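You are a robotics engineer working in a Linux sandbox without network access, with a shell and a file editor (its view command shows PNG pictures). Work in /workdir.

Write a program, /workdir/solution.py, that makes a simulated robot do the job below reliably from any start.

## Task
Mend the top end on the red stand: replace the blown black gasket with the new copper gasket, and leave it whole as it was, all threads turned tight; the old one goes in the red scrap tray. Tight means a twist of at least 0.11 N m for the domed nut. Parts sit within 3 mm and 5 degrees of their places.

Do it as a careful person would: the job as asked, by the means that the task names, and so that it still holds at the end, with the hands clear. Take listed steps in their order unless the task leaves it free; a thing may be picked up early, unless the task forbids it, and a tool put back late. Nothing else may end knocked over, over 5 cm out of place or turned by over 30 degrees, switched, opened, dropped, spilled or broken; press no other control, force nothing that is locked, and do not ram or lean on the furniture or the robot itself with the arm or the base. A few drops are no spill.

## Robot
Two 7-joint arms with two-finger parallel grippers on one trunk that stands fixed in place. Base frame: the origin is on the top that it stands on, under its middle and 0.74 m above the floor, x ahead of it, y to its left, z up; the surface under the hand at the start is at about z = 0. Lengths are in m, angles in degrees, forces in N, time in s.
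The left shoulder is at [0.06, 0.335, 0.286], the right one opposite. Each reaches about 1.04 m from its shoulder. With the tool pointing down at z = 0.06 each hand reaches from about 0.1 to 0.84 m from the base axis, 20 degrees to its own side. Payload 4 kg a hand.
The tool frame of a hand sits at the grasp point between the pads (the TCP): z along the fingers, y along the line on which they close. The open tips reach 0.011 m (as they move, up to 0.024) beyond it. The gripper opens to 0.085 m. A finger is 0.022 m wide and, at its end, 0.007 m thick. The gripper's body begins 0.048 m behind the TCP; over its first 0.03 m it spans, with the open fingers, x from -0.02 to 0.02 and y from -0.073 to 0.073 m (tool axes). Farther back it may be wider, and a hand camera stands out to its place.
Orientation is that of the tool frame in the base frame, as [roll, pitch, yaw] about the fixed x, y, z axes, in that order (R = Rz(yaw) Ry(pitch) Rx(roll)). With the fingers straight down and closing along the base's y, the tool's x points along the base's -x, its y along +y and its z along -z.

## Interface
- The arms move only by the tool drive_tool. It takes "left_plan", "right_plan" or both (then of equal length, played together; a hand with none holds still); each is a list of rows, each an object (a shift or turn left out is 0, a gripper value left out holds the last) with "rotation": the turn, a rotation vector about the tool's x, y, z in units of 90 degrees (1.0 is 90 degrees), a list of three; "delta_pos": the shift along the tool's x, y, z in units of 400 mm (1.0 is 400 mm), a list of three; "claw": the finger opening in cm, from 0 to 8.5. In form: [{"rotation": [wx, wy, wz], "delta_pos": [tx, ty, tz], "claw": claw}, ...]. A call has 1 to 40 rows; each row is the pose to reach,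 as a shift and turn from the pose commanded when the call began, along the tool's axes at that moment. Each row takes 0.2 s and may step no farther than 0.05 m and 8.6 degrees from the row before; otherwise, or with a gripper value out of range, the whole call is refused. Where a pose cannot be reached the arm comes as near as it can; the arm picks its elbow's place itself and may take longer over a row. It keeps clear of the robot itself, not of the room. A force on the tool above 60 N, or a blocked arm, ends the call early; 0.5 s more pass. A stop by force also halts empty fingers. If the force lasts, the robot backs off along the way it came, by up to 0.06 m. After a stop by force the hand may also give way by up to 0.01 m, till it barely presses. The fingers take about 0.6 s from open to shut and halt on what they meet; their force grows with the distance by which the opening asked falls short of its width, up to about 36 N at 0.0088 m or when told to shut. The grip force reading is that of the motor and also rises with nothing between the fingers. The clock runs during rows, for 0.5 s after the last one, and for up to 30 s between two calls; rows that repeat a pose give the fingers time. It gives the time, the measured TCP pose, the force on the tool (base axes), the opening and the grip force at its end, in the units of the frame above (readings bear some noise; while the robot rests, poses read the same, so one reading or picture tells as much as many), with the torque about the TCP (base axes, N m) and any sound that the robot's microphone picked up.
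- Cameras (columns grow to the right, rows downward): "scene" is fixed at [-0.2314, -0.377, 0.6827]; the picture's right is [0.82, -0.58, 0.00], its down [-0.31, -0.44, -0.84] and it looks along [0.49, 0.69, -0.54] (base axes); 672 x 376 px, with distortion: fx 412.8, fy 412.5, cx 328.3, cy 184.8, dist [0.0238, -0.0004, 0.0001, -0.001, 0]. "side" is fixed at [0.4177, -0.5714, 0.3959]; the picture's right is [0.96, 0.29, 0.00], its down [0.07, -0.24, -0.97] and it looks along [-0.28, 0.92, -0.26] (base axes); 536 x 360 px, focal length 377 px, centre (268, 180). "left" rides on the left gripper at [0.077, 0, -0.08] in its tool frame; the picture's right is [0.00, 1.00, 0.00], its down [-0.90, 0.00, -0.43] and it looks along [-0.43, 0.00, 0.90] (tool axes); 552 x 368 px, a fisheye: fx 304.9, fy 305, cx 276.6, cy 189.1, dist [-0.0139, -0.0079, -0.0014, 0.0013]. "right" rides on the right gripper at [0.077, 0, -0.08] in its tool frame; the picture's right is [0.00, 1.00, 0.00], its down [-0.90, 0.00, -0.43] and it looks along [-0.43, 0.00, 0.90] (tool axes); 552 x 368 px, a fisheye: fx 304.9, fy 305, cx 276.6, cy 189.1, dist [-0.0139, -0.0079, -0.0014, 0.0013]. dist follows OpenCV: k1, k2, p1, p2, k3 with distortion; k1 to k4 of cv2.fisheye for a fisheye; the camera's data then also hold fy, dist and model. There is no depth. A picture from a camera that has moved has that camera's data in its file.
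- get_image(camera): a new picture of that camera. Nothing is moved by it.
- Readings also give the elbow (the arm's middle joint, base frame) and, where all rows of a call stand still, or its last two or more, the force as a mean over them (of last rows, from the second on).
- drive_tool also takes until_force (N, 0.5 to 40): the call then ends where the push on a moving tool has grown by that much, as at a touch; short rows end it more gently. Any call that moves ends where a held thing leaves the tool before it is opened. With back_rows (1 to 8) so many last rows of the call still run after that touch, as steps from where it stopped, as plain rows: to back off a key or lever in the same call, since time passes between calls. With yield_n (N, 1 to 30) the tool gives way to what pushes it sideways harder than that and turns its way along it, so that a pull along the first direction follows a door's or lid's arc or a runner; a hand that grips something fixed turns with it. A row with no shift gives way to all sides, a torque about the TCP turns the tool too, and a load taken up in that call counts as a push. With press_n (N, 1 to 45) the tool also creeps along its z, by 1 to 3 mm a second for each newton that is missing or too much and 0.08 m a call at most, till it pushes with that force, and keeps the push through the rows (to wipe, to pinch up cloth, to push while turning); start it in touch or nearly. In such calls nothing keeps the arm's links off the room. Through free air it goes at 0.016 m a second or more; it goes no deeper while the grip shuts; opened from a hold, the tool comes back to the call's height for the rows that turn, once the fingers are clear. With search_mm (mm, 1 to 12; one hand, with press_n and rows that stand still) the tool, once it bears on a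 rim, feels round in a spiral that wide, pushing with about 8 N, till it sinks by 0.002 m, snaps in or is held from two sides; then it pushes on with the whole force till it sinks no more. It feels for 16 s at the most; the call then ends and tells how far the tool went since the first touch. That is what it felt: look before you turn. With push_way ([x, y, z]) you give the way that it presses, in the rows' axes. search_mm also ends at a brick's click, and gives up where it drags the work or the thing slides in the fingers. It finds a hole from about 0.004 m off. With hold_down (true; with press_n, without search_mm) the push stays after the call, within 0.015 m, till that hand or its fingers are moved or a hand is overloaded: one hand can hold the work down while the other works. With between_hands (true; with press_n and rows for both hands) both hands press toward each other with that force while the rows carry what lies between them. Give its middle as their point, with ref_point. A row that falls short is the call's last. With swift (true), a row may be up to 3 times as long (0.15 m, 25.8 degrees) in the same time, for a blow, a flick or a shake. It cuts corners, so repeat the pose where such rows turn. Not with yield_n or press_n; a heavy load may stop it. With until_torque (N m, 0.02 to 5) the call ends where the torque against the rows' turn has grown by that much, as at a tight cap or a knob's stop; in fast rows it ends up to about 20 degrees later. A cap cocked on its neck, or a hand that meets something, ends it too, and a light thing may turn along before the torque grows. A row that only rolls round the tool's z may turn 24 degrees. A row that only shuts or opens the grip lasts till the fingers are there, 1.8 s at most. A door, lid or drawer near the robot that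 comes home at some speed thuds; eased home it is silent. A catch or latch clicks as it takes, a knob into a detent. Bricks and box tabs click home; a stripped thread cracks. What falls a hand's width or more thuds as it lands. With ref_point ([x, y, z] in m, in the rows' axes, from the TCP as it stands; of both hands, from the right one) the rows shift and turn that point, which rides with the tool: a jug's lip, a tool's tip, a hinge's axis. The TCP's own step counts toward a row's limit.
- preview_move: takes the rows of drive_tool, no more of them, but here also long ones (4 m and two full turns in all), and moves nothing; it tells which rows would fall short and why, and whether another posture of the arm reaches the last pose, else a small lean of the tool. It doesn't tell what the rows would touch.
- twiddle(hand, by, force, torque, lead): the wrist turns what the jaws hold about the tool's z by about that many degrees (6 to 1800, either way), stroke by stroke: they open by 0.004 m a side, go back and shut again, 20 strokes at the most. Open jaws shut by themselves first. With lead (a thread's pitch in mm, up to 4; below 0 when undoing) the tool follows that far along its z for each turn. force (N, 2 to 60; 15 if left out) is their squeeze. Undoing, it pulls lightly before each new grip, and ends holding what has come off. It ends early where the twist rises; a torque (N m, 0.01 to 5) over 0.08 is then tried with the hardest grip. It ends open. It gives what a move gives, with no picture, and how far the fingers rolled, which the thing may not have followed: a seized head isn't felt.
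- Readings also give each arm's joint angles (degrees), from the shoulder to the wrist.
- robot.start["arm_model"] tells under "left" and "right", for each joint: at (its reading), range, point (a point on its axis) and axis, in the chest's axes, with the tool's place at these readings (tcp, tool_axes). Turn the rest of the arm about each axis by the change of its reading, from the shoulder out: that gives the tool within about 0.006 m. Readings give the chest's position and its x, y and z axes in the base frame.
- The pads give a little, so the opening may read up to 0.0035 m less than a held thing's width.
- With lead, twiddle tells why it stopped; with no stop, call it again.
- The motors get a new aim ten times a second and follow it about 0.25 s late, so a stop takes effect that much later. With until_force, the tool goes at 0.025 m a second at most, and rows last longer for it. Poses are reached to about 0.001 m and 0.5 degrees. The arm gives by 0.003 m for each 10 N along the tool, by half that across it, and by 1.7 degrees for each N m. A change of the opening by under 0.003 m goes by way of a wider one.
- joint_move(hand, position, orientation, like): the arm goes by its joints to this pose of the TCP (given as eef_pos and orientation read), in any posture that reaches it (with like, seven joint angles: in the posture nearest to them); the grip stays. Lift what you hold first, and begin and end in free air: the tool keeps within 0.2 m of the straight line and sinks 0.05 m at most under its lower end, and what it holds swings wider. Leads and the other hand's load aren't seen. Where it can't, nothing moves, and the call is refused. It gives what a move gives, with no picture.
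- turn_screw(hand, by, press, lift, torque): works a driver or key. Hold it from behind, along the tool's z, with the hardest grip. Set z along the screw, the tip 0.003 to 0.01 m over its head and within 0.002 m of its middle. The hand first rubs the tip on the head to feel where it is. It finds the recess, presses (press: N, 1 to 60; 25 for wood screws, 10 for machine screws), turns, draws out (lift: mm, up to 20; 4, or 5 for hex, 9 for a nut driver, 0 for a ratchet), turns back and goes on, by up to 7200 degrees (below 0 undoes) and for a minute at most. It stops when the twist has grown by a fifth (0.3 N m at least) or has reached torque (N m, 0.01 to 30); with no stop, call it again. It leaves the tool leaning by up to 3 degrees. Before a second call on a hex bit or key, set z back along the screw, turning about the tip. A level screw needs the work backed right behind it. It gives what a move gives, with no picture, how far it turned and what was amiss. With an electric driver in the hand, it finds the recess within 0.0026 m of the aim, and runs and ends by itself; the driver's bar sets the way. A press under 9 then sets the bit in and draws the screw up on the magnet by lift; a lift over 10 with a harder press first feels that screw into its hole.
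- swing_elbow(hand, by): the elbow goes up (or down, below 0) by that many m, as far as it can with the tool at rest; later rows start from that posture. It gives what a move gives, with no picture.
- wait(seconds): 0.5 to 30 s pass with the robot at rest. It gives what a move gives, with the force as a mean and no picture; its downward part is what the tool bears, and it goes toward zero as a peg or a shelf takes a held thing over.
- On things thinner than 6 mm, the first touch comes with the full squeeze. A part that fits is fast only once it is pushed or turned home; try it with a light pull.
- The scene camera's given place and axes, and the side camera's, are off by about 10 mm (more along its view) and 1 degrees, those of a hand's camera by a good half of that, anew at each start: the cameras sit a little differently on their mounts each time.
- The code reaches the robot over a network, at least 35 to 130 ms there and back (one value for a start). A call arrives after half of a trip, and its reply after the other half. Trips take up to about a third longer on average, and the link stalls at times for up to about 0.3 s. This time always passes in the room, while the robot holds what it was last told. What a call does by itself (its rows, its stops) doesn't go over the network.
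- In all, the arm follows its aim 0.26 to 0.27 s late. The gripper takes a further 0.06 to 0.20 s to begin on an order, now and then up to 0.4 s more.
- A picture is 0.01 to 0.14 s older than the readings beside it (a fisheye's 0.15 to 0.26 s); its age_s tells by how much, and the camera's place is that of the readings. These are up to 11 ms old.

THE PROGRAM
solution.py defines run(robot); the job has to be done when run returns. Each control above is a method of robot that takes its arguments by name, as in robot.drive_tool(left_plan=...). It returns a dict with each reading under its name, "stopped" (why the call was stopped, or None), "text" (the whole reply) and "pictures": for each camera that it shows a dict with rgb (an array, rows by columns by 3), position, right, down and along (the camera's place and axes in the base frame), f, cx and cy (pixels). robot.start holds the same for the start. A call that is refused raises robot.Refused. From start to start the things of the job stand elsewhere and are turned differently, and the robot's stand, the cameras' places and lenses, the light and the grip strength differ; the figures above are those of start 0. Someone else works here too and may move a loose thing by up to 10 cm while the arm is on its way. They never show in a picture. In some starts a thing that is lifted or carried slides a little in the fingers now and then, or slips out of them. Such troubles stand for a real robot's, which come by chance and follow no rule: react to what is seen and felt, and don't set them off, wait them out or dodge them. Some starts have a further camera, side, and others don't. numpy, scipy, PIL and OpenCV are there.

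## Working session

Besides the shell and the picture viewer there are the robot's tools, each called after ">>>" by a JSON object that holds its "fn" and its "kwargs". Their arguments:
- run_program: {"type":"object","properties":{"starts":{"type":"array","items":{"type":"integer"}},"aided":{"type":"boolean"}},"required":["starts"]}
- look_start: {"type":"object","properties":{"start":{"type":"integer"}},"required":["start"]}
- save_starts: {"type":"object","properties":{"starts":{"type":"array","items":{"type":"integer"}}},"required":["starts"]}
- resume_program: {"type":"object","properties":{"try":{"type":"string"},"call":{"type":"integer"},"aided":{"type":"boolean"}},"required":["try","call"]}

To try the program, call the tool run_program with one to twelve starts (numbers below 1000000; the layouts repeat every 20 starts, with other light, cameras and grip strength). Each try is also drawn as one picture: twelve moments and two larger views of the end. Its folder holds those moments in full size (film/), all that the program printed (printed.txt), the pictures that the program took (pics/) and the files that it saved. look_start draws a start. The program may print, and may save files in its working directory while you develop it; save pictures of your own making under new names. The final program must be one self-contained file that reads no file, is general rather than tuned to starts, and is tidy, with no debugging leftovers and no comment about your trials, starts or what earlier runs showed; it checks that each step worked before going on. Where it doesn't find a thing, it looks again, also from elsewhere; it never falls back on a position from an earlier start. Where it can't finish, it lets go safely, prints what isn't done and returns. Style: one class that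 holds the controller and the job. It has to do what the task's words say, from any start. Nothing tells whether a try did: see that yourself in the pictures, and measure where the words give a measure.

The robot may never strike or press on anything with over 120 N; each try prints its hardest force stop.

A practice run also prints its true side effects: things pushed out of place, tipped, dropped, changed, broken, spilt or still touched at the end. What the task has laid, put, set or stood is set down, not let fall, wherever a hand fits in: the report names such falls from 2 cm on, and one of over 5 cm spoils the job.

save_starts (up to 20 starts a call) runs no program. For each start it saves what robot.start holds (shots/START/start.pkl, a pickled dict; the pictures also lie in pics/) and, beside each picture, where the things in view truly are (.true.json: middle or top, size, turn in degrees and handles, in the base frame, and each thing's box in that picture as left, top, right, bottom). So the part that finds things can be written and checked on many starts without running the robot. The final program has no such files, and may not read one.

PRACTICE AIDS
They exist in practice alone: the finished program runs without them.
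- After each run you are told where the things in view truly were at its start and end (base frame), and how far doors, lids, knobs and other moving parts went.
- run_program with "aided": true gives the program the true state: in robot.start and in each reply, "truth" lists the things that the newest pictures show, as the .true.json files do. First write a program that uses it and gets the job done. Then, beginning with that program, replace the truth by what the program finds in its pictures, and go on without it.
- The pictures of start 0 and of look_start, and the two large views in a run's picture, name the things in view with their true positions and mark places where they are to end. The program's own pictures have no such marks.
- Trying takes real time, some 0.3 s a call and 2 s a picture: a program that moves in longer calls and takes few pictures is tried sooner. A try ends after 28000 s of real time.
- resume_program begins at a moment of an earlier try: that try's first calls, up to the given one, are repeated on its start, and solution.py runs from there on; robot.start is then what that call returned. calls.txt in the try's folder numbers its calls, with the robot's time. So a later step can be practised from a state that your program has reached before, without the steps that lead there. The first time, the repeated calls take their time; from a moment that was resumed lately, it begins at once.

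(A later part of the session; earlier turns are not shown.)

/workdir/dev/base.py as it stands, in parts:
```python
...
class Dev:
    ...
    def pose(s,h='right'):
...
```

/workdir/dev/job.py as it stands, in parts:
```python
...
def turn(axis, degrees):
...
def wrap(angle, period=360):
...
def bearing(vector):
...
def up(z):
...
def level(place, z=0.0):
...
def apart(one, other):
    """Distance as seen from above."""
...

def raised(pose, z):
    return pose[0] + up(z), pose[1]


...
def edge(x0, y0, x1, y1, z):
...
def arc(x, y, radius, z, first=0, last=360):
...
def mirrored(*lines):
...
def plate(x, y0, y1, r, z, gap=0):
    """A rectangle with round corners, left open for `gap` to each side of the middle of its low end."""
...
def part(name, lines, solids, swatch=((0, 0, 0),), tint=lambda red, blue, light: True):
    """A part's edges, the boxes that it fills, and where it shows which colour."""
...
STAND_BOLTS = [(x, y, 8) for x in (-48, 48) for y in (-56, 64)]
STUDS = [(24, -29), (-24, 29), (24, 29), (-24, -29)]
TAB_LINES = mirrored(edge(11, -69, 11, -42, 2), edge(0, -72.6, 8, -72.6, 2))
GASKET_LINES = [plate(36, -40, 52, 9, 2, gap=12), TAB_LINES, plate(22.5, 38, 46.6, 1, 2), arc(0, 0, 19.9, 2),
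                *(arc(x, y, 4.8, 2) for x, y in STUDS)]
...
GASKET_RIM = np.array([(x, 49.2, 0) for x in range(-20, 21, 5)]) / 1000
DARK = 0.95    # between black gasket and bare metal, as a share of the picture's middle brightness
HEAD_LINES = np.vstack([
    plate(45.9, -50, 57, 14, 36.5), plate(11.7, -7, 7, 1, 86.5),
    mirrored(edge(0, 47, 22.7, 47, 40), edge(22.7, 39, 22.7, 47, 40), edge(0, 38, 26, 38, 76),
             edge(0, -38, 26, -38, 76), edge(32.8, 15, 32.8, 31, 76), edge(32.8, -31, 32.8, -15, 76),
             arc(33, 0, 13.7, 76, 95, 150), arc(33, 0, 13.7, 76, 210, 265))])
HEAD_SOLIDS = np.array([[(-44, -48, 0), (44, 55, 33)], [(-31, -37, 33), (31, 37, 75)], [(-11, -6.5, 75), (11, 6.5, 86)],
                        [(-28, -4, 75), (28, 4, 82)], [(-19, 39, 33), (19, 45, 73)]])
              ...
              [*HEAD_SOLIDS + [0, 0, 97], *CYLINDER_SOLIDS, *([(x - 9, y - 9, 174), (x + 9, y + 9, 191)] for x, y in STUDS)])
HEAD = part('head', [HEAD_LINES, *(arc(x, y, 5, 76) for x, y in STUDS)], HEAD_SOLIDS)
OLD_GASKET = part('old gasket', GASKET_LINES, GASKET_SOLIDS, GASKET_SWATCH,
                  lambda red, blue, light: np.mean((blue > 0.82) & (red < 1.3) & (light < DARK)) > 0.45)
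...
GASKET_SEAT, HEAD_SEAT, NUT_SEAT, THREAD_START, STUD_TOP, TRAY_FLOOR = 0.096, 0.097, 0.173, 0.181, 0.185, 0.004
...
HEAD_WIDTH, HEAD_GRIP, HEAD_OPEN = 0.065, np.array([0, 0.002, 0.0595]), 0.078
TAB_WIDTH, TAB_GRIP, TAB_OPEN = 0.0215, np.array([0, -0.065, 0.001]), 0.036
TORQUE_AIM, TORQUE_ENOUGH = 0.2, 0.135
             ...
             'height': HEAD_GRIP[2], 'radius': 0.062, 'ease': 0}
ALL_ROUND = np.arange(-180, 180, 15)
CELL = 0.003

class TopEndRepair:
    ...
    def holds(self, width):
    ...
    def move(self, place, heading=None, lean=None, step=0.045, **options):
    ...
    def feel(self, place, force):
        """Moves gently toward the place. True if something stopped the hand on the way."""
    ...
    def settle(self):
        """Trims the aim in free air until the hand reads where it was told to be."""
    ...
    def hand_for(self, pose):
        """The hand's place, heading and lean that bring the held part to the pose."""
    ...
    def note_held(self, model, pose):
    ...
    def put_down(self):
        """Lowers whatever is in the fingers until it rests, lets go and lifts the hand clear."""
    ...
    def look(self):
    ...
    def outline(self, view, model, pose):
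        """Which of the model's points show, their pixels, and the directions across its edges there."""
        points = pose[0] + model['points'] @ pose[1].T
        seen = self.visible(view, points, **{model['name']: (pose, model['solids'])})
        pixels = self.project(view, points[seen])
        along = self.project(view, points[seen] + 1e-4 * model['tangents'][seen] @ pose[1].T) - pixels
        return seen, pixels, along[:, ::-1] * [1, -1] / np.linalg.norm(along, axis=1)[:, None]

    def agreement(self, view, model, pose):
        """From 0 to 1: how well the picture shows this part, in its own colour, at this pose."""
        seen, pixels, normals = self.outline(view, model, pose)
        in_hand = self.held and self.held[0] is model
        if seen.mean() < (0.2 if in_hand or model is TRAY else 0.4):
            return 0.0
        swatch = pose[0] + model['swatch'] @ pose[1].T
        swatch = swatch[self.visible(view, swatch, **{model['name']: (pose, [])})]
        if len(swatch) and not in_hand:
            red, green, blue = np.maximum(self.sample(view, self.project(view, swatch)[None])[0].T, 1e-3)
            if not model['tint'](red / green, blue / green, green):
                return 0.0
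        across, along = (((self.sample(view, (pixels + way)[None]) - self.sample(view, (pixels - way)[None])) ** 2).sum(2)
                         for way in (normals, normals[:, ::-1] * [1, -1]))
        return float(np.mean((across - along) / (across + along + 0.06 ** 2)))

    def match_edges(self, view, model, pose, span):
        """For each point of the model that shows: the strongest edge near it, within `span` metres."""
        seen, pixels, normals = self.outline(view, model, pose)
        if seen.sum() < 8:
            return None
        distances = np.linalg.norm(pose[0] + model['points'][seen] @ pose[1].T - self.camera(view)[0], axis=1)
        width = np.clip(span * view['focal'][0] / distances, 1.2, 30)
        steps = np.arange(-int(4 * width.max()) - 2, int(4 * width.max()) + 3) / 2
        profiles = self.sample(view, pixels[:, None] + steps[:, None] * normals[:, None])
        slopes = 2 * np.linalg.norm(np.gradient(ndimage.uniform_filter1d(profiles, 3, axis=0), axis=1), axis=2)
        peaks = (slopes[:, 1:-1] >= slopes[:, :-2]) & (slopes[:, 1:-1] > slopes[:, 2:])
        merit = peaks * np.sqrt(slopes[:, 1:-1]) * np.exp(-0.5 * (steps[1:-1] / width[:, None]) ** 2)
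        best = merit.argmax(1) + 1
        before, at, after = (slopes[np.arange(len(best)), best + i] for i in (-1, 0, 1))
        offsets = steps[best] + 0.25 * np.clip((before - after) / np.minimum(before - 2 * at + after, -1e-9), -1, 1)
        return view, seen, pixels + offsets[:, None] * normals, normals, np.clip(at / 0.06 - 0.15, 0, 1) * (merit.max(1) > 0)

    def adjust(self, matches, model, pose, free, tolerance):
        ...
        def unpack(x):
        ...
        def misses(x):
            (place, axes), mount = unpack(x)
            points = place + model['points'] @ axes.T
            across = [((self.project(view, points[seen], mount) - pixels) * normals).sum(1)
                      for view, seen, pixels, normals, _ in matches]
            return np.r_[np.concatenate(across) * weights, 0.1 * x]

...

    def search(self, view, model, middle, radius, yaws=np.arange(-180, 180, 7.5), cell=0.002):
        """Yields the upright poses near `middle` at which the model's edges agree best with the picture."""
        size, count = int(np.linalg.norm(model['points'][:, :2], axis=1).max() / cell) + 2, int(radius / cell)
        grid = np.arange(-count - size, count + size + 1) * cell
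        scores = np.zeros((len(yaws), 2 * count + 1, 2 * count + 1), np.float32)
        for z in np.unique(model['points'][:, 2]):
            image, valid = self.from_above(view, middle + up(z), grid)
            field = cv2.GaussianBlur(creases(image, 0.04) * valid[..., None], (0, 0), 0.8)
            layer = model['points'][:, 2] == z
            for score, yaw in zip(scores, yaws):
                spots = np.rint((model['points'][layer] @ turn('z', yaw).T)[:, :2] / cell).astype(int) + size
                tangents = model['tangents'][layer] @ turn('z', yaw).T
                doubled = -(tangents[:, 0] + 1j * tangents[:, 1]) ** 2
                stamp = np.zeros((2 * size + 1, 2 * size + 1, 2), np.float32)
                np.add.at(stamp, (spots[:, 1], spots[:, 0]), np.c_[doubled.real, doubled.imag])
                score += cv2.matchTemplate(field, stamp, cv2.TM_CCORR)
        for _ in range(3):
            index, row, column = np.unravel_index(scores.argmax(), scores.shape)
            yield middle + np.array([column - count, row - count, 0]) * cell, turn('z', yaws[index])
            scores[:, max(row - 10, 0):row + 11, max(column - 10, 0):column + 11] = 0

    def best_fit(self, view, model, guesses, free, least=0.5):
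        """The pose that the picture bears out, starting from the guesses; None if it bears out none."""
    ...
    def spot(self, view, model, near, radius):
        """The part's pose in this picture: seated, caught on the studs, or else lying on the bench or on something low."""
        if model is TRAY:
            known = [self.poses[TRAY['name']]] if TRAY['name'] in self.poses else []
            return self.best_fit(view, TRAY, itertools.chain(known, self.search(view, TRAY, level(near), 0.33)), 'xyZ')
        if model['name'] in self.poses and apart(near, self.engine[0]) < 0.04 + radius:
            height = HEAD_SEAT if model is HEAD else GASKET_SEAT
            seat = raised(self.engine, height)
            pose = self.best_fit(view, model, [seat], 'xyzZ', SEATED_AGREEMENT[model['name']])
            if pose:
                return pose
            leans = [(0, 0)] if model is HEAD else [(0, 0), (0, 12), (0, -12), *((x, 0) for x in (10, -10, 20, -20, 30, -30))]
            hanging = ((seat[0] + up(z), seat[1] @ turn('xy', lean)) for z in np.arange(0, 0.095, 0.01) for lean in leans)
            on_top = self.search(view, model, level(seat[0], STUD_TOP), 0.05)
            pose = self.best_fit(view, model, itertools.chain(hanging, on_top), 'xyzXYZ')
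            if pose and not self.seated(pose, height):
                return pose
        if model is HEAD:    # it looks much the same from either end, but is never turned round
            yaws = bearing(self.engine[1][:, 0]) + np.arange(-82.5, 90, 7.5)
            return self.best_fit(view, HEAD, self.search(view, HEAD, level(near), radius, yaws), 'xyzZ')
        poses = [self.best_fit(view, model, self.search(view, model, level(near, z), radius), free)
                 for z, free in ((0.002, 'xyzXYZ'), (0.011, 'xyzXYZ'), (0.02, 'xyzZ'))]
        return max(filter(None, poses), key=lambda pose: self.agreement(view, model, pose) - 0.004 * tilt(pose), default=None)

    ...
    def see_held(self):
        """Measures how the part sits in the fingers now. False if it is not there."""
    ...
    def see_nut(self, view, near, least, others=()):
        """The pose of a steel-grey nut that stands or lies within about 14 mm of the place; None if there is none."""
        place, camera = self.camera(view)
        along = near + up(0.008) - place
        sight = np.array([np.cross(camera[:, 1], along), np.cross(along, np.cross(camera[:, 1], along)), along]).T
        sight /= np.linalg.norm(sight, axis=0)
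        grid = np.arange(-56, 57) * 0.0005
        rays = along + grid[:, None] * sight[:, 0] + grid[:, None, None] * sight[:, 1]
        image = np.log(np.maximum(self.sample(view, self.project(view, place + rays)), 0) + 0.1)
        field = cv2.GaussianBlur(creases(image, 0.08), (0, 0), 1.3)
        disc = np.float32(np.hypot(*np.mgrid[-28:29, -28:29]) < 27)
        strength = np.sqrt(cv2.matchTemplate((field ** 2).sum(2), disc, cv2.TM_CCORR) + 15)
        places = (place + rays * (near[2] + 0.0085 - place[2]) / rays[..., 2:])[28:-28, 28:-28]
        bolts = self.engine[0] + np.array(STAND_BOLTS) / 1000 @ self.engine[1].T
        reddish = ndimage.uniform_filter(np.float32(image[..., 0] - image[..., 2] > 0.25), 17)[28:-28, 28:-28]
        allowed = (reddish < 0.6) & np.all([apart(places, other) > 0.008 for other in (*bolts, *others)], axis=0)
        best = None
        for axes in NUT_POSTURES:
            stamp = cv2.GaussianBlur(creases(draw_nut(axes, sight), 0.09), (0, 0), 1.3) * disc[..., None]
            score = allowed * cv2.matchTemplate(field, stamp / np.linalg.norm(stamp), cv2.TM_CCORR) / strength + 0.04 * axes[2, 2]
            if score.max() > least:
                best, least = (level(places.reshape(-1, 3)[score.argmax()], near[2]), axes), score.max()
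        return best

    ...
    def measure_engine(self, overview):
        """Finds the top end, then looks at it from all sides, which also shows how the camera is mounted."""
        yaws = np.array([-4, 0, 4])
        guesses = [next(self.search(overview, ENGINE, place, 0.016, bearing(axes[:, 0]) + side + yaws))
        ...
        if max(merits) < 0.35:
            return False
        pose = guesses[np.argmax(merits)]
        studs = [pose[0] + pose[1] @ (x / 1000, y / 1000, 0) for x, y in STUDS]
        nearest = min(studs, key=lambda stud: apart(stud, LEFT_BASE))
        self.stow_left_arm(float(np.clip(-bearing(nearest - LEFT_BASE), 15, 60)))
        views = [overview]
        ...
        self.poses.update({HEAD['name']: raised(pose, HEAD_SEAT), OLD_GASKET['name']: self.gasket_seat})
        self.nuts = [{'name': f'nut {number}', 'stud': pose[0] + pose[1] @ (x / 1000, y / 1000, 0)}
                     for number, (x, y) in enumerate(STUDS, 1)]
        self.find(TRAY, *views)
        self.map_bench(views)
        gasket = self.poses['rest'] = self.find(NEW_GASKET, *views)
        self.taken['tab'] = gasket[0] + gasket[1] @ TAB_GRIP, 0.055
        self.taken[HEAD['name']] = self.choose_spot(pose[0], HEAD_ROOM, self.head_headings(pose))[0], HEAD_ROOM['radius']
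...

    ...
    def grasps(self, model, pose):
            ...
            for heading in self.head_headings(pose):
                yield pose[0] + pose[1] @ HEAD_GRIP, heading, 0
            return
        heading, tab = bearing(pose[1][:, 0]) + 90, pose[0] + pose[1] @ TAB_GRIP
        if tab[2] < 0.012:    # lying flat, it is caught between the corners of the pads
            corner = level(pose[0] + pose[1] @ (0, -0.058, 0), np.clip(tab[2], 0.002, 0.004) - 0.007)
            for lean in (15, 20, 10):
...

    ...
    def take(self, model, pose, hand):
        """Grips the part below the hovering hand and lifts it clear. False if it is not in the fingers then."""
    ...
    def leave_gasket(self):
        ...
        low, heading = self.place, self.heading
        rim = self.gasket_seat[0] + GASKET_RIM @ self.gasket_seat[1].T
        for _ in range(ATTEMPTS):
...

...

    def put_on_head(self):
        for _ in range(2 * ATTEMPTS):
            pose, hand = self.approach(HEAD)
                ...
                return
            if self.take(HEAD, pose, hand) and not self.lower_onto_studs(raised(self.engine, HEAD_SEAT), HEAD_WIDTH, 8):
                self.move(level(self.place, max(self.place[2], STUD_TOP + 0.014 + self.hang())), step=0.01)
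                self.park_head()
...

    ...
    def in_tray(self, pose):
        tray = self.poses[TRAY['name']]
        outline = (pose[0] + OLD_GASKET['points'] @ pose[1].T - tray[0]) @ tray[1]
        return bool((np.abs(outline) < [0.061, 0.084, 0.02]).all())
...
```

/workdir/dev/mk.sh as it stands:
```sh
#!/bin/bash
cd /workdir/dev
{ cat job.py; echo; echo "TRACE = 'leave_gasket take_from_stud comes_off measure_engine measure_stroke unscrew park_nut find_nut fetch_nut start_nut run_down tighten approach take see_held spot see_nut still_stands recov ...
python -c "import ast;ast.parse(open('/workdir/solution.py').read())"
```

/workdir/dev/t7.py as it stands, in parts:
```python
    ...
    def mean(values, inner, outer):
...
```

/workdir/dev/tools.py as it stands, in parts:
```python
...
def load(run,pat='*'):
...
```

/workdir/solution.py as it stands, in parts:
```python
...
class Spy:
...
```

```bash
cd /workdir/dev; python w1.py 024 028 022_start130 029_start154 2>&1 | tail -70
```

```text
022_start130 14 take_o d [-0.1  0.2] yaw -0.1 agr 0.89 0.92 z -0.3
022_start130 35 put_on d [-0.1  0.2] yaw 0.0 agr 0.90 0.89 z -0.3
022_start130 38 put_on d [-1.7  0.7] yaw -4.5 agr 0.88 0.90 z -0.8
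024_start121 13 take_o d [-0.3 -0. ] yaw -0.1 agr 0.85 0.87 z 0.2
024_start121 43 put_on d [-0.3  0.1] yaw 0.1 agr 0.82 0.87 z -0.2
024_start121 46 put_on d [-1.3  0. ] yaw 1.1 agr 0.81 0.87 z 0.3
024_start122 13 take_o d [-0.3 -0.2] yaw 0.0 agr 0.75 0.88 z 0.0
024_start122 31 put_on d [-0.3 -0. ] yaw -0.1 agr 0.79 0.88 z -0.1
024_start122 34 put_on d [ 0.5 -1.8] yaw -0.1 agr 0.85 0.88 z 0.4
024_start124 13 take_o d [ 0.2 -0. ] yaw 0.0 agr 0.92 0.93 z 0.2
024_start126 16 take_o d [0.3 0.1] yaw 0.1 agr 0.92 0.89 z -0.1
024_start127 13 take_o d [0.9 0.4] yaw -0.0 agr 0.76 0.83 z -1.0
024_start127 33 put_on d [0.8 0. ] yaw -0.1 agr 0.79 0.82 z -0.1
024_start127 36 put_on d [-1.2  1.7] yaw -1.3 agr 0.79 0.62 z 0.9
024_start128 13 take_o d [0.3 0.1] yaw 0.1 agr 0.91 0.90 z -0.2
024_start131 13 take_o d [0.8 0.1] yaw 0.2 agr 0.91 0.91 z -0.4
024_start133 13 take_o d [-0.   0.2] yaw -0.0 agr 0.88 0.82 z -0.6
024_start133 53 put_on d [-0.1  0.1] yaw 0.0 agr 0.90 0.81 z -0.2
024_start136 13 take_o d [ 0.1 -0.1] yaw -0.0 agr 0.91 0.92 z -0.1
024_start136 26 put_on d [0.2 0.5] yaw -0.2 agr 0.90 0.92 z -1.0
024_start136 29 put_on d [ 0.1 -1.1] yaw 0.0 agr 0.90 0.92 z 0.2
024_start136 32 put_on d [3.5 1.1] yaw -5.9 agr 0.86 0.93 z 0.0
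024_start136 35 put_on d [2.4 1.4] yaw -4.5 agr 0.90 0.91 z 0.2
024_start137 13 take_o d [0.3 0.4] yaw 0.0 agr 0.93 0.92 z -0.3
024_start139 13 take_o d [ 0.2 -0.3] yaw 0.1 agr 0.87 0.91 z 0.1
028_start120 13 take_o d [0.2 0.4] yaw 0.0 agr 0.91 0.90 z -0.9
028_start121 13 take_o d [-0.3  0.4] yaw -0.1 agr 0.87 0.87 z -0.5
028_start122 13 take_o d [ 0.1 -0.1] yaw 0.0 agr 0.85 0.87 z -0.2
028_start122 29 put_on d [ 0.1 -0.2] yaw 0.0 agr 0.84 0.86 z -0.1
028_start122 33 none [False, True]
028_start122 35 put_on d [-2.5 -4.8] yaw -5.6 agr 0.82 0.88 z 1.2
028_start122 38 put_on d [-0.4 -4.3] yaw -6.5 agr 0.81 0.86 z 1.7
028_start124 14 take_o d [-0.3  0.4] yaw 0.3 agr 0.92 0.92 z -0.5
028_start124 35 put_on d [-0.3  0.4] yaw 0.3 agr 0.91 0.91 z -0.2
028_start124 41 put_on d [-0.5 -0.4] yaw 0.3 agr 0.92 0.91 z 1.0
028_start126 13 take_o d [0.1 0. ] yaw 0.0 agr 0.93 0.90 z 0.2
028_start126 30 put_on d [0.1 0.1] yaw -0.1 agr 0.90 0.89 z -0.1
028_start126 36 put_on d [-0.6 -1.6] yaw 0.1 agr 0.92 0.88 z 1.8
028_start127 13 take_o d [0.7 0.4] yaw 0.2 agr 0.78 0.83 z -0.7
028_start127 29 put_on d [0.7 0.2] yaw 0.1 agr 0.75 0.83 z -0.5
028_start128 13 take_o d [-0.2  0.2] yaw -0.0 agr 0.92 0.89 z -0.1
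028_start128 29 put_on d [-0.2  0.3] yaw 0.0 agr 0.91 0.91 z -0.2
028_start131 13 take_o d [0.7 0.3] yaw 0.1 agr 0.92 0.93 z -0.8
028_start131 25 put_on d [0.8 0.5] yaw 0.2 agr 0.91 0.94 z -1.3
028_start131 34 put_on d [ 7.6 23.3] yaw -1.0 agr 0.70 0.50 z 3.4
028_start131 35 none [False, True]
028_start131 36 none [False, True]
028_start133 13 take_o d [0.  0.4] yaw 0.0 agr 0.89 0.84 z -0.7
028_start133 39 put_on d [-0.   0.3] yaw 0.0 agr 0.90 0.82 z -0.6
028_start133 44 put_on d [-0.2  2.7] yaw -3.2 agr 0.89 0.82 z -0.9
028_start136 13 take_o d [-0.  -0.1] yaw 0.2 agr 0.93 0.94 z 0.3
028_start137 13 take_o d [0.4 0. ] yaw -0.0 agr 0.92 0.90 z 0.1
028_start137 39 put_on d [0.3 0.1] yaw -0.1 agr 0.91 0.93 z -0.3
028_start139 13 take_o d [-0.1  0. ] yaw 0.0 agr 0.89 0.90 z 0.1
029_start154 21 take_o d [0.3 0.1] yaw 0.0 agr 0.88 0.90 z -0.2
029_start154 36 put_on d [ 0.2 -0.1] yaw 0.2 agr 0.87 0.89 z 0.4
029_start154 39 put_on d [-1.1 -4.4] yaw 0.3 agr 0.84 0.87 z 1.7
```

```bash
cd /workdir; f=runs/035_start146/log.txt; grep -nE "= (take|lower_onto|set_down|approach|put_down|spot)|RAISED" $f | tail -42 | cut -c1-190
```

```text
897:  = spot(head [195.1,137.6,186.9] 0.330) -> None 
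900:  = spot(head [195.1,137.6,186.9] 0.030) -> None 
901:  = spot(head [195.1,137.6,186.9] 0.330) -> None 
904:  = spot(head [195.1,137.6,186.9] 0.030) -> None 
905:  = spot(head [195.1,137.6,186.9] 0.330) -> None 
908:  = spot(head [195.1,137.6,186.9] 0.030) -> None 
909:  = spot(head [195.1,137.6,186.9] 0.330) -> None 
912:  = spot(head [195.1,137.6,186.9] 0.030) -> None 
913:  = spot(head [195.1,137.6,186.9] 0.330) -> None 
916:  = spot(head [195.1,137.6,186.9] 0.030) -> None 
917:  = spot(head [195.1,137.6,186.9] 0.330) -> None 
920:  = spot(head [195.1,137.6,186.9] 0.030) -> None 
921:  = spot(head [195.1,137.6,186.9] 0.330) -> [338.8,158.4,-40.6]/[0.0,0.0,-2.9] 
925:  = spot(head [338.8,158.4,-40.6] 0.030) -> None 
926:  = spot(head [338.8,158.4,-40.6] 0.330) -> None 
929:  = spot(head [338.8,158.4,-40.6] 0.030) -> None 
930:  = spot(head [338.8,158.4,-40.6] 0.330) -> None 
933:  = spot(head [338.8,158.4,-40.6] 0.030) -> None 
934:  = spot(head [338.8,158.4,-40.6] 0.330) -> None 
937:  = spot(head [338.8,158.4,-40.6] 0.030) -> None 
938:  = spot(head [338.8,158.4,-40.6] 0.330) -> None 
941:  = spot(head [338.8,158.4,-40.6] 0.030) -> None 
942:  = spot(head [338.8,158.4,-40.6] 0.330) -> None 
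945:  = spot(head [338.8,158.4,-40.6] 0.030) -> None 
946:  = spot(head [338.8,158.4,-40.6] 0.330) -> None 
949:  = spot(head [338.8,158.4,-40.6] 0.030) -> None 
950:  = spot(head [338.8,158.4,-40.6] 0.330) -> None 
953:  = spot(head [338.8,158.4,-40.6] 0.030) -> None 
954:  = spot(head [338.8,158.4,-40.6] 0.330) -> [190.5,144.7,181.3]/[1.8,-1.7,154.6] 
957:  = spot(head [190.5,144.7,181.3] 0.030) -> None 
958:  = spot(head [190.5,144.7,181.3] 0.330) -> None 
961:  = spot(head [190.5,144.7,181.3] 0.030) -> None 
962:  = spot(head [190.5,144.7,181.3] 0.330) -> None 
965:  = spot(head [190.5,144.7,181.3] 0.030) -> None 
966:  = spot(head [190.5,144.7,181.3] 0.330) -> None 
969:  = spot(head [190.5,144.7,181.3] 0.030) -> None 
970:  = spot(head [190.5,144.7,181.3] 0.330) -> None 
973:  = spot(head [190.5,144.7,181.3] 0.030) -> None 
974:  = spot(head [190.5,144.7,181.3] 0.330) -> None 
977:  = spot(head [190.5,144.7,181.3] 0.030) -> [173.3,135.7,9.1]/[0.0,0.0,3.3] 
981:  = approach RAISED RuntimeError('stopped in row 3 (right hand): the force on the tool passed its limit at 70 N (the readings are from after the stop); the commanded pose is now the meas
984:  = put_down() -> None 
```

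```bash
cd /workdir; f=runs/035_start168/log.txt; grep -E "^  = " $f | grep -vE "see_held|measure_stroke|comes_off|choose_spot|see_nut|spot\(" | cut -c1-130 | sed -n 14,75p; grep -E "tighten" runs/035_start170/log.txt | sed -E 's/J\[.*//' | awk '{if ($1=="=") print; else printf "%s %s %s | ", $6,$8,$9}' | sed -E 's/M\[[^,]*,[^,]*,//g'
```

```text
  = set_down(nut 3 [280.0,371.8,0.0] dict . 0 2.500) -> True 
  = still_stands(nut 3) -> True stud=[208.5,284.4,0.0] low=-73.588 high=226.412 place=[386.3,120.3,0.0] centred=True heading=180.0
  = park_nut(nut 3) -> None stud=[208.5,284.4,0.0] low=-73.588 high=226.412 place=[386.3,120.3,0.0] centred=True heading=180.000
  = unscrew(nut 4 0.173) -> None 
  = take_from_stud(nut 4 0.173) -> True 
  = set_down(nut 4 [89.3,138.7,0.0] dict . 0 2.500) -> True 
  = still_stands(nut 4) -> True stud=[160.8,226.1,0.0] low=-69.062 high=110.938 place=[333.8,-5.8,0.0] centred=True heading=90.000
  = park_nut(nut 4) -> None stud=[160.8,226.1,0.0] low=-69.062 high=110.938 place=[333.8,-5.8,0.0] centred=True heading=90.000
  = approach(head) -> ([184.8,255.6,97.5]/[0.0,0.0,0.3] ([184.7,257.6,157.0] 90.322 0)) 
  = leave_gasket() -> None 
  = take(head [184.8,255.6,97.5]/[0.0,0.0,0.3] ([184.7,257.6,157.0] 90.322 0)) -> True 
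  = set_down(head [184.7,255.3,0.0] dict (90.322) 0 8) -> True 
  = approach(head) -> ([315.5,263.5,0.1]/[0.0,0.0,-0.0] ([315.5,265.5,59.6] 89.953 0)) 
  = approach(old gasket) -> ([184.5,256.7,95.2]/[0.0,0.0,0.1] ([184.7,187.2,113.1] 90.109 15)) 
  = take(old gasket [184.5,256.7,95.2]/[0.0,0.0,0.1] ([184.7,187.2,113.1] 90.109 15)) -> True 
  = in_tray([172.0,86.1,14.4]/[-0.0,0.2,-0.8]) -> True 
  = lay_in_tray() -> True 
  = in_tray([171.9,85.7,2.7]/[0.0,0.0,-0.8]) -> True 
  = approach(new gasket) -> ([315.7,137.9,20.4]/[0.0,0.0,-5.0] ([309.6,68.7,38.3] 84.993 15)) 
  = take(new gasket [315.7,137.9,20.4]/[0.0,0.0,-5.0] ([309.6,68.7,38.3] 84.993 15)) -> True 
  = lower_onto_studs([184.3,255.7,96.0]/[0.0,0.0,0.1] 0.021 3) -> True 
  = approach(new gasket) -> ([185.0,255.0,94.9]/[0.0,0.0,0.3] ([185.4,185.4,112.8] 90.274 15)) 
  = approach(head) -> ([316.4,263.3,0.1]/[0.0,0.0,-0.1] ([316.4,265.3,59.6] 89.900 0)) 
  = take(head [316.4,263.3,0.1]/[0.0,0.0,-0.1] ([316.4,265.3,59.6] 89.900 0)) -> True 
  = lower_onto_studs([184.7,255.3,97.0]/[0.0,0.0,0.3] 0.065 8) -> True 
  = approach(head) -> ([184.8,255.5,97.3]/[0.0,0.0,0.7] ([184.7,257.5,156.8] 90.676 0)) 
  = still_stands(nut 1) -> True stud=[208.8,226.4,0.0] low=-74.976 high=225.024 place=[378.1,21.3,0.0] centred=True heading=135.00
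  = fetch_nut(nut 1) -> True stud=[208.8,226.4,0.0] low=-74.976 high=225.024 place=[378.1,21.3,0.0] centred=True heading=135.000
  = start_nut(nut 1) -> True 
  = run_down(nut 1) -> 2162.823 
  = tighten(nut 1) -> 0.130 
  = still_stands(nut 2) -> True stud=[160.5,284.1,0.0] low=-29.672 high=30.328 place=[279.9,-3.8,0.0] centred=True heading=75.000
  = fetch_nut(nut 2) -> True stud=[160.5,284.1,0.0] low=-29.672 high=30.328 place=[279.9,-3.8,0.0] centred=True heading=75.000
  = start_nut(nut 2) -> True 
  = run_down(nut 2) -> 2158.728 
  = tighten(nut 2) -> 0.160 
  = still_stands(nut 3) -> True stud=[208.5,284.4,0.0] low=-73.588 high=226.412 place=[386.3,120.3,0.0] centred=True heading=180.0
  = fetch_nut(nut 3) -> True stud=[208.5,284.4,0.0] low=-73.588 high=226.412 place=[386.3,120.3,0.0] centred=True heading=180.000
  = start_nut(nut 3) -> True 
  = run_down(nut 3) -> 2188.712 
  = tighten(nut 3) -> 0.170 
  = still_stands(nut 4) -> True stud=[160.8,226.1,0.0] low=-69.062 high=110.938 place=[333.8,-5.8,0.0] centred=True heading=90.000
  = fetch_nut(nut 4) -> True stud=[160.8,226.1,0.0] low=-69.062 high=110.938 place=[333.8,-5.8,0.0] centred=True heading=90.000
  = start_nut(nut 4) -> True 
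  = run_down(nut 4) -> 2173.340 
  = tighten(nut 4) -> 0.177 
  = tighten(nut 1) -> 0.167 
  = tighten(nut 2) -> 0.170 
  = tighten(nut 3) -> 0.120 
  = tighten(nut 3) -> 0.153 
  = tighten(nut 4) -> 0.167 
  = in_tray([173.0,86.1,5.2]/[0.0,0.0,-0.9]) -> True 
h135.8 0.08] o13.9 | h132.0 0.12] o13.9 | h128.0 0.07] o14.4 | h124.1 0.16] o14.4 | h120.1 0.14] o15.0 |   = tighten(nut 1) -> 0.123 
h153.9 0.09] o14.0 | h149.7 0.09] o14.0 | h145.7 0.1] o14.5 | h141.7 0.12] o14.5 | h137.7 0.15] o14.5 | h133.8 0.1] o14.8 | h129.6 0.16] o15.3 |   = tighten(nut 2) -> 0.137 
h132.3 0.1] o14.0 | h128.4 0.09] o14.3 | h124.6 0.22] o14.3 | h120.3 0.15] o14.9 | h116.6 0.16] o15.2 |   = tighten(nut 3) -> 0.177 
h135.9 0.09] o14.2 | h131.8 0.08] o14.2 | h128.0 0.17] o14.2 | h124.0 0.16] o15.1 | h119.9 0.13] o15.2 | h115.8 0.1] o15.6 |   = tighten(nut 4) -> 0.153 
h-172.3 -0.11] o14.4 | h-175.9 0.12] o13.9 | h-179.8 0.14] o14.2 | h176.1 0.13] o14.8 | h172.1 0.14] o15.1 |   = tighten(nut 1) -> 0.137 
h-162.5 0.17] o14.1 | h-166.1 0.11] o14.4 | h-170.4 0.2] o14.4 | h-174.2 0.16] o15.0 | h-178.1 0.14] o15.2 |   = tighten(nut 2) -> 0.167 
h-175.4 0.1] o14.3 | h-179.6 0.1] o14.6 | h176.5 0.19] o15.3 |   = tighten(nut 3) -> 0.130 
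h-175.5 0.09] o14.1 | h-179.7 0.16] o14.6 | h176.4 0.18] o15.3 |   = tighten(nut 3) -> 0.143 
h-176.1 0.18] o14.7 | h179.8 0.19] o15.2 | h175.5 0.14] o15.5 | h171.4 0.09] o15.5 | h167.8 0.07] o16.1 | h163.7 0.09] o16.1 | h159.6 0.07] o16.1 | h155.5 0.04] o16.1 | h151.6 0.05] o16.1 | h147.3 -0.02] o15.7 | h143.4 -0.04] o15.7 | h139.4 -0.09] o15.1 | h135.1 -0.09] o14.7 | h131.6 -0.06] o13.9 | h127.7 0.18] o14.5 | h124.0 0.19] o14.8 | h119.6 0.12] o15.1 |   = tighten(nut 4) -> 0.170 
```

```bash
cd /workdir; for d in runs/03[45]_* runs/029_* runs/02[23]_*; do f=$d/log.txt; [ -f $f ] && grep -E "tighten<check" $f | python3 -c "
import sys,re,numpy as np
R=[(float(re.search(r'M\[[^,]*,[^,]*,([^\]]*)\]',l).group(1)),float(re.search(r' o([\d.]+)',l).group(1)),float(re.search(r' g([\d.]+)',l).group(1))) for l in sys.stdin if ' M[' in l]
if R:
    R=np.array(R); k=(R[:,1]>14.4)&(R[:,1]<15.2)&(R[:,0]>0.03)
    print('%.1f %.3f n%d'%(np.median(R[:,2]),R[k,0].mean() if k.any() else -1,k.sum()),'$d'[5:])
"; done | sort -n | awk 'NR<14 || NR%6==0'
```

```text
19.7 0.142 n13 035_start168
21.7 0.176 n8 022_start122
22.7 0.151 n9 035_start170
22.8 0.160 n5 023_start140
23.7 0.197 n6 023_start138
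23.8 0.167 n13 034_start183
23.9 0.198 n9 022_start129
24.6 0.208 n8 022_start121
24.7 0.183 n6 022_start131
24.8 0.160 n4 023_start139
24.9 0.221 n9 023_start137
26.9 0.204 n7 035_start165
26.9 0.207 n7 034_start174
30.9 0.222 n6 022_start123
32.8 0.250 n2 029_start150
35.8 0.333 n3 029_start155
37.7 0.280 n10 035_start154
38.8 0.278 n4 034_start176
39.8 0.290 n2 023_start147
43.8 0.280 n3 029_start157
```

```bash
cd /workdir; f=runs/035_start146/log.txt; grep -nE "= (take|lower_onto|set_down|approach|put_down|spot)|RAISED" $f | grep -v "None $" | sed -n '/^3[5-9][0-9]:/,$p' | cut -c1-170 | head -60
```

```text
366:  = lower_onto_studs([185.3,154.2,97.0]/[0.0,0.0,0.2] 0.065 8) -> False 
374:  = set_down(head [185.3,154.2,0.0] dict (92.602) 0 8) -> True 
379:  = spot(head [332.7,158.3,1.5] 0.030) -> [333.5,156.6,0.2]/[0.0,0.0,-3.5] 
380:  = approach(head) -> ([333.5,156.6,0.2]/[0.0,0.0,-3.5] ([333.6,158.6,59.7] 86.538 0)) 
389:  = take(head [333.5,156.6,0.2]/[0.0,0.0,-3.5] ([333.6,158.6,59.7] 86.538 0)) -> True 
434:  = lower_onto_studs([185.3,154.2,97.0]/[0.0,0.0,0.2] 0.065 8) -> False 
448:  = spot(head [185.4,154.1,202.6] 0.030) -> [189.6,155.7,183.5]/[-0.6,0.6,169.6] 
452:  = spot(head [189.6,155.7,183.5] 0.030) -> [190.4,150.9,183.6]/[1.3,1.5,169.2] 
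453:  = approach(head) -> ([190.4,150.9,183.6]/[1.3,1.5,169.2] ([188.8,150.6,243.1] -100.829 0)) 
463:  = take(head [190.4,150.9,183.6]/[1.3,1.5,169.2] ([188.8,150.6,243.1] -100.829 0)) -> True 
468:  = lower_onto_studs([185.3,154.2,97.0]/[0.0,0.0,0.2] 0.065 8) -> False 
474:  = set_down(head [185.3,154.2,0.0] dict (89.441) 0.031 8) -> True 
478:  = spot(head [336.9,157.9,1.5] 0.030) -> [338.7,155.5,0.1]/[0.0,0.0,0.7] 
479:  = approach(head) -> ([338.7,155.5,0.1]/[0.0,0.0,0.7] ([338.6,157.5,59.6] 90.654 0)) 
487:  = take(head [338.7,155.5,0.1]/[0.0,0.0,0.7] ([338.6,157.5,59.6] 90.654 0)) -> True 
525:  = lower_onto_studs([185.3,154.2,97.0]/[0.0,0.0,0.2] 0.065 8) -> False 
533:  = set_down(head [185.3,154.2,0.0] dict (94.897) 0 8) -> True 
537:  = spot(head [334.3,159.7,1.2] 0.030) -> [336.3,160.0,0.1]/[0.0,0.0,0.1] 
538:  = approach(head) -> ([336.3,160.0,0.1]/[0.0,0.0,0.1] ([336.3,162.0,59.6] 90.144 0)) 
547:  = take(head [336.3,160.0,0.1]/[0.0,0.0,0.1] ([336.3,162.0,59.6] 90.144 0)) -> True 
558:  = lower_onto_studs([185.3,154.2,97.0]/[0.0,0.0,0.2] 0.065 8) -> False 
564:  = set_down(head [185.3,154.2,0.0] dict (90.995) -0.782 8) -> True 
569:  = spot(head [341.4,158.8,1.2] 0.030) -> [341.8,158.3,-0.1]/[0.0,0.0,0.6] 
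570:  = approach(head) -> ([341.8,158.3,-0.1]/[0.0,0.0,0.6] ([341.8,160.3,59.4] 90.572 0)) 
577:  = take(head [341.8,158.3,-0.1]/[0.0,0.0,0.6] ([341.8,160.3,59.4] 90.572 0)) -> True 
591:  = lower_onto_studs([185.3,154.2,97.0]/[0.0,0.0,0.2] 0.065 8) -> False 
601:  = spot(head [186.5,154.2,200.1] 0.030) -> [187.2,151.3,179.5]/[-4.8,-2.8,-1.7] 
616:  = spot(head [187.2,151.3,179.5] 0.030) -> [183.4,149.7,180.2]/[-5.8,-0.4,-2.3] 
618:  = approach(head) -> ([183.4,149.7,180.2]/[-5.8,-0.4,-2.3] ([183.3,157.7,239.2] 87.621 0)) 
626:  = take(head [183.4,149.7,180.2]/[-5.8,-0.4,-2.3] ([183.3,157.7,239.2] 87.621 0)) -> False 
631:  = spot(head [183.2,150.2,180.0] 0.030) -> [185.9,148.5,180.0]/[-6.0,-1.3,-3.6] 
632:  = approach(head) -> ([185.9,148.5,180.0]/[-6.0,-1.3,-3.6] ([185.2,156.8,238.9] 86.301 0)) 
641:  = take(head [185.9,148.5,180.0]/[-6.0,-1.3,-3.6] ([185.2,156.8,238.9] 86.301 0)) -> False 
651:  = spot(head [185.9,148.8,179.7] 0.030) -> [186.3,148.7,179.7]/[-5.8,-1.7,-3.7] 
652:  = approach(head) -> ([186.3,148.7,179.7]/[-5.8,-1.7,-3.7] ([185.1,156.8,238.6] 86.160 0)) 
660:  = take(head [186.3,148.7,179.7]/[-5.8,-1.7,-3.7] ([185.1,156.8,238.6] 86.160 0)) -> False 
665:  = spot(head [186.3,148.7,179.5] 0.030) -> [185.4,148.6,180.1]/[-6.0,-1.0,-4.1] 
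666:  = approach(head) -> ([185.4,148.6,180.1]/[-6.0,-1.0,-4.1] ([184.9,156.8,239.0] 85.830 0)) 
674:  = take(head [185.4,148.6,180.1]/[-6.0,-1.0,-4.1] ([184.9,156.8,239.0] 85.830 0)) -> False 
678:  = spot(head [185.3,148.6,180.0] 0.030) -> [186.4,148.7,179.8]/[-5.9,-1.9,-4.5] 
679:  = approach(head) -> ([186.4,148.7,179.8]/[-5.9,-1.9,-4.5] ([185.1,156.9,238.8] 85.261 0)) 
689:  = take(head [186.4,148.7,179.8]/[-5.9,-1.9,-4.5] ([185.1,156.9,238.8] 85.261 0)) -> False 
693:  = spot(head [186.3,149.1,179.7] 0.030) -> [187.2,148.1,179.7]/[-6.2,-2.6,-4.5] 
694:  = approach(head) -> ([187.2,148.1,179.7]/[-6.2,-2.6,-4.5] ([185.2,156.7,238.6] 85.240 0)) 
702:  = take(head [187.2,148.1,179.7]/[-6.2,-2.6,-4.5] ([185.2,156.7,238.6] 85.240 0)) -> False 
706:  = spot(head [187.3,148.0,179.6] 0.030) -> [188.0,151.0,181.7]/[-4.5,-2.1,-6.4] 
707:  = approach(head) -> ([188.0,151.0,181.7]/[-4.5,-2.1,-6.4] ([186.6,157.9,240.8] 83.383 0)) 
715:  = take(head [188.0,151.0,181.7]/[-4.5,-2.1,-6.4] ([186.6,157.9,240.8] 83.383 0)) -> False 
732:  = spot(head [187.4,151.4,181.2] 0.030) -> [185.2,148.6,181.5]/[-6.1,-1.3,-6.9] 
735:  = approach(head) -> ([185.2,148.6,181.5]/[-6.1,-1.3,-6.9] ([184.9,157.0,240.4] 82.947 0)) 
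743:  = take(head [185.2,148.6,181.5]/[-6.1,-1.3,-6.9] ([184.9,157.0,240.4] 82.947 0)) -> False 
758:  = spot(head [184.9,148.7,181.5] 0.030) -> [184.2,148.6,182.0]/[-5.7,-0.9,-7.4] 
760:  = approach(head) -> ([184.2,148.6,182.0]/[-5.7,-0.9,-7.4] ([184.3,156.5,241.0] 82.466 0)) 
768:  = take(head [184.2,148.6,182.0]/[-5.7,-0.9,-7.4] ([184.3,156.5,241.0] 82.466 0)) -> False 
785:  = spot(head [183.9,148.9,181.9] 0.030) -> [182.7,152.2,182.5]/[3.4,-0.1,173.0] 
787:  = approach(head) -> ([182.7,152.2,182.5]/[3.4,-0.1,173.0] ([182.9,153.8,242.0] -96.995 0)) 
799:  = take(head [182.7,152.2,182.5]/[3.4,-0.1,173.0] ([182.9,153.8,242.0] -96.995 0)) -> False 
802:  = spot(head [183.3,153.4,182.9] 0.030) -> [186.1,149.0,181.0]/[-4.9,-0.5,-9.6] 
817:  = spot(head [186.1,149.0,181.0] 0.030) -> [187.6,150.0,180.4]/[4.2,1.5,170.3] 
821:  = approach(head) -> ([187.6,150.0,180.4]/[4.2,1.5,170.3] ([186.5,152.5,239.9] -99.792 0)) 
```

```bash
cd /workdir/dev; cat > p15.py <<'E'
s=open('job.py').read()
def rep(a,b):
    global s
    assert s.count(a)==1,(s.count(a),a); s=s.replace(a,b)
rep('''HEAD_LINES = np.vstack([
    plate(45.9, -50, 57, 14, 36.5), plate(11.7, -7, 7, 1, 86.5),
    mirrored(edge(0, 47, 22.7, 47, 40), edge(22.7, 39, 22.7, 47, 40), edge(0, 38, 26, 38, 76),
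             edge(0, -38, 26, -38, 76), edge(32.8, 15, 32.8, 31, 76), edge(32.8, -31, 32.8, -15, 76),
             arc(33, 0, 13.7, 76, 95, 150), arc(33, 0, 13.7, 76, 210, 265))])
''','''CASTING_LINES = np.vstack([plate(45.9, -50, 57, 14, 36.5), mirrored(edge(0, 47, 22.7, 47, 40), edge(22.7, 39, 22.7, 47, 40))])
CARRIER_LINES = np.vstack([
    plate(11.7, -7, 7, 1, 86.5),
    mirrored(edge(0, 38, 26, 38, 76), edge(0, -38, 26, -38, 76), edge(32.8, 15, 32.8, 31, 76),
             edge(32.8, -31, 32.8, -15, 76), arc(33, 0, 13.7, 76, 95, 150), arc(33, 0, 13.7, 76, 210, 265))])
HEAD_LINES = np.vstack([CASTING_LINES, CARRIER_LINES])
HOLE_LINES = np.vstack([arc(x, y, 5, 76) for x, y in STUDS])
''')
rep('''HEAD = part('head', [HEAD_LINES, *(arc(x, y, 5, 76) for x, y in STUDS)], HEAD_SOLIDS)
''','''HEAD = part('head', [HEAD_LINES, HOLE_LINES], HEAD_SOLIDS)
CASTING = part('casting', [CASTING_LINES], HEAD_SOLIDS)
CARRIER = part('rocker carrier', [CARRIER_LINES, HOLE_LINES], HEAD_SOLIDS[1:4])
''')
rep('''STUDS = [(24, -29), (-24, 29), (24, 29), (-24, -29)]
''','''STUDS = [(24, -29), (-24, 29), (24, 29), (-24, -29)]
STUD_PLACES = np.array([(x, y, 0) for x, y in STUDS]) / 1000
''')
rep('''TAB_WIDTH, TAB_GRIP''','''CARRIER_GRIP = np.array([-0.023, 0, 0.085])    # by the sides of its plate, at the end away from the camera
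TAB_WIDTH, TAB_GRIP''')
rep('''        studs = [pose[0] + pose[1] @ (x / 1000, y / 1000, 0) for x, y in STUDS]
        nearest = min(studs, key''','''        nearest = min(placed(pose, STUD_PLACES), key''')
rep('''        self.nuts = [{'name': f'nut {number}', 'stud': pose[0] + pose[1] @ (x / 1000, y / 1000, 0)}
                     for number, (x, y) in enumerate(STUDS, 1)]
''','''        self.nuts = [{'name': f'nut {number}', 'stud': stud} for number, stud in enumerate(placed(pose, STUD_PLACES), 1)]
''')
rep('''def raised(pose, z):''','''def placed(pose, points):
    """Where points that are given in a part's own axes lie when the part has this pose."""
    return pose[0] + points @ pose[1].T


def raised(pose, z):''')
for a,b in [("points = pose[0] + model['points'] @ pose[1].T","points = placed(pose, model['points'])"),
            ("swatch = pose[0] + model['swatch'] @ pose[1].T","swatch = placed(pose, model['swatch'])"),
            ("np.linalg.norm(pose[0] + model['points'][seen] @ pose[1].T - self","np.linalg.norm(placed(pose, model['points'][seen]) - self"),
            ("bolts = self.engine[0] + np.array(STAND_BOLTS) / 1000 @ self.engine[1].T","bolts = placed(self.engine, np.array(STAND_BOLTS) / 1000)"),
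            ("gasket[0] + gasket[1] @ TAB_GRIP","placed(gasket, TAB_GRIP)"),
            ("pose[0] + pose[1] @ HEAD_GRIP","placed(pose, HEAD_GRIP)"),
            ("pose[0] + pose[1] @ TAB_GRIP","placed(pose, TAB_GRIP)"),
            ("pose[0] + pose[1] @ (0, -0.058, 0)","placed(pose, (0, -0.058, 0))"),
            ("self.gasket_seat[0] + GASKET_RIM @ self.gasket_seat[1].T","placed(self.gasket_seat, GASKET_RIM)"),
            ("(pose[0] + OLD_GASKET['points'] @ pose[1].T - tray[0])","(placed(pose, OLD_GASKET['points']) - tray[0])"),
            ('''            (place, axes), mount = unpack(x)
            points = place + model['points'] @ axes.T
''','''            moved, mount = unpack(x)
            points = placed(moved, model['points'])
''')]:
    rep(a,b)
# the head is never turned round, on the studs either
rep('''    def search(self, view, model, middle, radius, yaws=np.arange(-180, 180, 7.5), cell=0.002):''','''    def search(self, view, model, middle, radius, yaws=ANY_YAW, cell=0.002):''')
rep('''ALL_ROUND = np.arange(-180, 180, 15)
''','''ALL_ROUND, ANY_YAW = np.arange(-180, 180, 15), np.arange(-180, 180, 7.5)
''')
rep('''        if model['name'] in self.poses and apart(near, self.engine[0]) < 0.04 + radius:
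''','''        # The head looks much the same from either end, but is never turned round.
        yaws = bearing(self.engine[1][:, 0]) + np.arange(-82.5, 90, 7.5) if model is HEAD else ANY_YAW
        if model['name'] in self.poses and apart(near, self.engine[0]) < 0.04 + radius:
''')
rep("level(seat[0], STUD_TOP), 0.05)","level(seat[0], STUD_TOP), 0.05, yaws)")
rep('''        if model is HEAD:    # it looks much the same from either end, but is never turned round
            yaws = bearing(self.engine[1][:, 0]) + np.arange(-82.5, 90, 7.5)
''','''        if model is HEAD:
''')
rep('''    def put_on_head(self):
''','''    def straighten_carrier(self, pose):
        """Looks whether the rocker carrier has shifted on the head below the hand. If so, sets it right and gives True."""
        view, yaws = self.look(), bearing(pose[1][:, 0]) + np.arange(-21, 22, 3)
        casting, carrier = (self.best_fit(view, model, self.search(view, model, level(pose[0]), 0.016, yaws, 0.001), 'xyZ')
                            for model in (CASTING, CARRIER))
        if not (casting and carrier) or apart(placed(casting, STUD_PLACES), placed(carrier, STUD_PLACES)).max() < 0.002:
            return False
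        print('The rocker carrier has shifted on the head: setting it right.')
        heading = self.heading + wrap(bearing(carrier[1][:, 1]) - self.heading, 180)
        grip = carrier[0] + turn('z', heading) @ CARRIER_GRIP
        self.move(level(grip, self.place[2]), heading)
        self.settle()
        if not self.feel(grip, 6):
            self.grip(0.0)
            self.note_held(CARRIER, carrier)
            self.feel(self.place + up(0.008), 10)
            if self.holds(HEAD_WIDTH) and self.see_held():
                place, heading, lean = self.hand_for(casting)
                self.move(place + up(0.008), heading, lean, step=0.004)
                self.settle()
        self.put_down()
        self.poses[HEAD['name']] = casting
        return True

    def put_on_head(self):
''')
rep('''                return
            if self.take(HEAD, pose, hand) and not self.lower''','''                return
            if pose[0][2] < 0.01 and self.straighten_carrier(pose):
                continue
            if self.take(HEAD, pose, hand) and not self.lower''')
open('job.py','w').write(s)
E
python p15.py; grep -nE "^(29[6-9]|30[0-2]) " ../runs/035_start146/calls.txt
cat > x11.py <<'E'

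def run(robot):
    import pickle
    spy = Spy(robot); c = TopEndRepair(spy)
    c.mount, c.engine, c.poses, c.bench, c.taken = pickle.load(open('/workdir/runs/035_start146/state.pkl', 'rb'))
    c.gasket_seat = raised(c.engine, GASKET_SEAT)
    c.poses['head'] = (np.array([0.3313, 0.154, 0]), turn('z', 9.8))
    try: c.put_on_head(); print('head on')
    except Exception: print(traceback.format_exc()[-700:])
E
./mk.sh straighten_carrier; cat x11.py >> ../solution.py
```

```text
296:296 682.2 s preview_move
297:297 682.4 s preview_move
298:298 685.8 s drive_tool
299:299 686.6 s drive_tool
300:300 687.5 s drive_tool
301:301 687.6 s get_image
302:302 688.0 s preview_move
```

>>> {"fn": "resume_program", "kwargs": {"try": "035_start146", "call": 300}}

```text
start 146: the program ran to its end; ended at 741 s after 47 calls; force stops 0; side effects: none; picture: runs/036_start146/film.png
truly, at the start (base frame, m): new copper gasket middle [0.318, 0.024, 0.021], turned -97.0 degrees; finned cylinder head middle [0.184, 0.158, 0.129], turned -90.0 degrees; camshaft middle [0.185, 0.165, 0.151], turned -90.0 degrees; rocker carrier middle [0.185, 0.155, 0.162], turned -90.0 degrees; domed nut middle [0.161, 0.184, 0.182], turned -90.0 degrees; domed nut middle [0.209, 0.184, 0.182], turned -90.0 degrees; domed nut middle [0.161, 0.126, 0.182], turned -90.0 degrees; domed nut middle [0.209, 0.126, 0.182], turned -90.0 degrees; blown black gasket middle [0.185, 0.145, 0.097], turned -90.0 degrees; scrap tray top [0.172, -0.035, 0.004], turned -90.0 degrees; top end leaflet middle [0.496, 0.204, 0.133], turned -94.0 degrees; wooden gasket rest middle [0.32, 0.04, 0.01], turned -97.0 degrees
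truly, at the end (base frame, m): new copper gasket middle [0.186, 0.145, 0.097], turned -90.0 degrees; finned cylinder head middle [0.184, 0.159, 0.129], turned -90.0 degrees; camshaft middle [0.185, 0.164, 0.151], turned -90.0 degrees; rocker carrier middle [0.185, 0.155, 0.162], turned -90.0 degrees; domed nut middle [0.353, -0.103, 0.009], turned 45.0 degrees; domed nut middle [0.293, 0.239, 0.009], turned -150.0 degrees; domed nut middle [0.281, -0.105, 0.009], turned 30.0 degrees; domed nut middle [0.393, -0.057, 0.009], turned -90.0 degrees; blown black gasket middle [0.173, -0.043, 0.005], turned 90.0 degrees; scrap tray top [0.172, -0.035, 0.004], turned -90.0 degrees; wooden gasket rest middle [0.32, 0.04, 0.01], turned -97.0 degrees; red scrap tray middle [0.172, -0.035, 0.012], turned -90.0 degrees; steel parts pan middle [0.315, 0.33, 0.008], turned -90.0 degrees; top end leaflet middle [0.496, 0.204, 0.133], turned -94.0 degrees; beige shorts middle [0.038, 0.661, 0.028], its own corners (two of the hem, then the upper outer ends) [[-0.037, 0.653, 0.001], [0.053, 0.754, 0.002], [0.003, 0.711, 0.023], [0.137, 0.7, 0.001]], the middle of its top edge [0.099, 0.715, 0.017], 20% lying open; long steel sleeve middle [0.175, -0.205, 0.02], turned -90.0 degrees
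The rocker carrier has shifted on the head: setting it right.
head on
```

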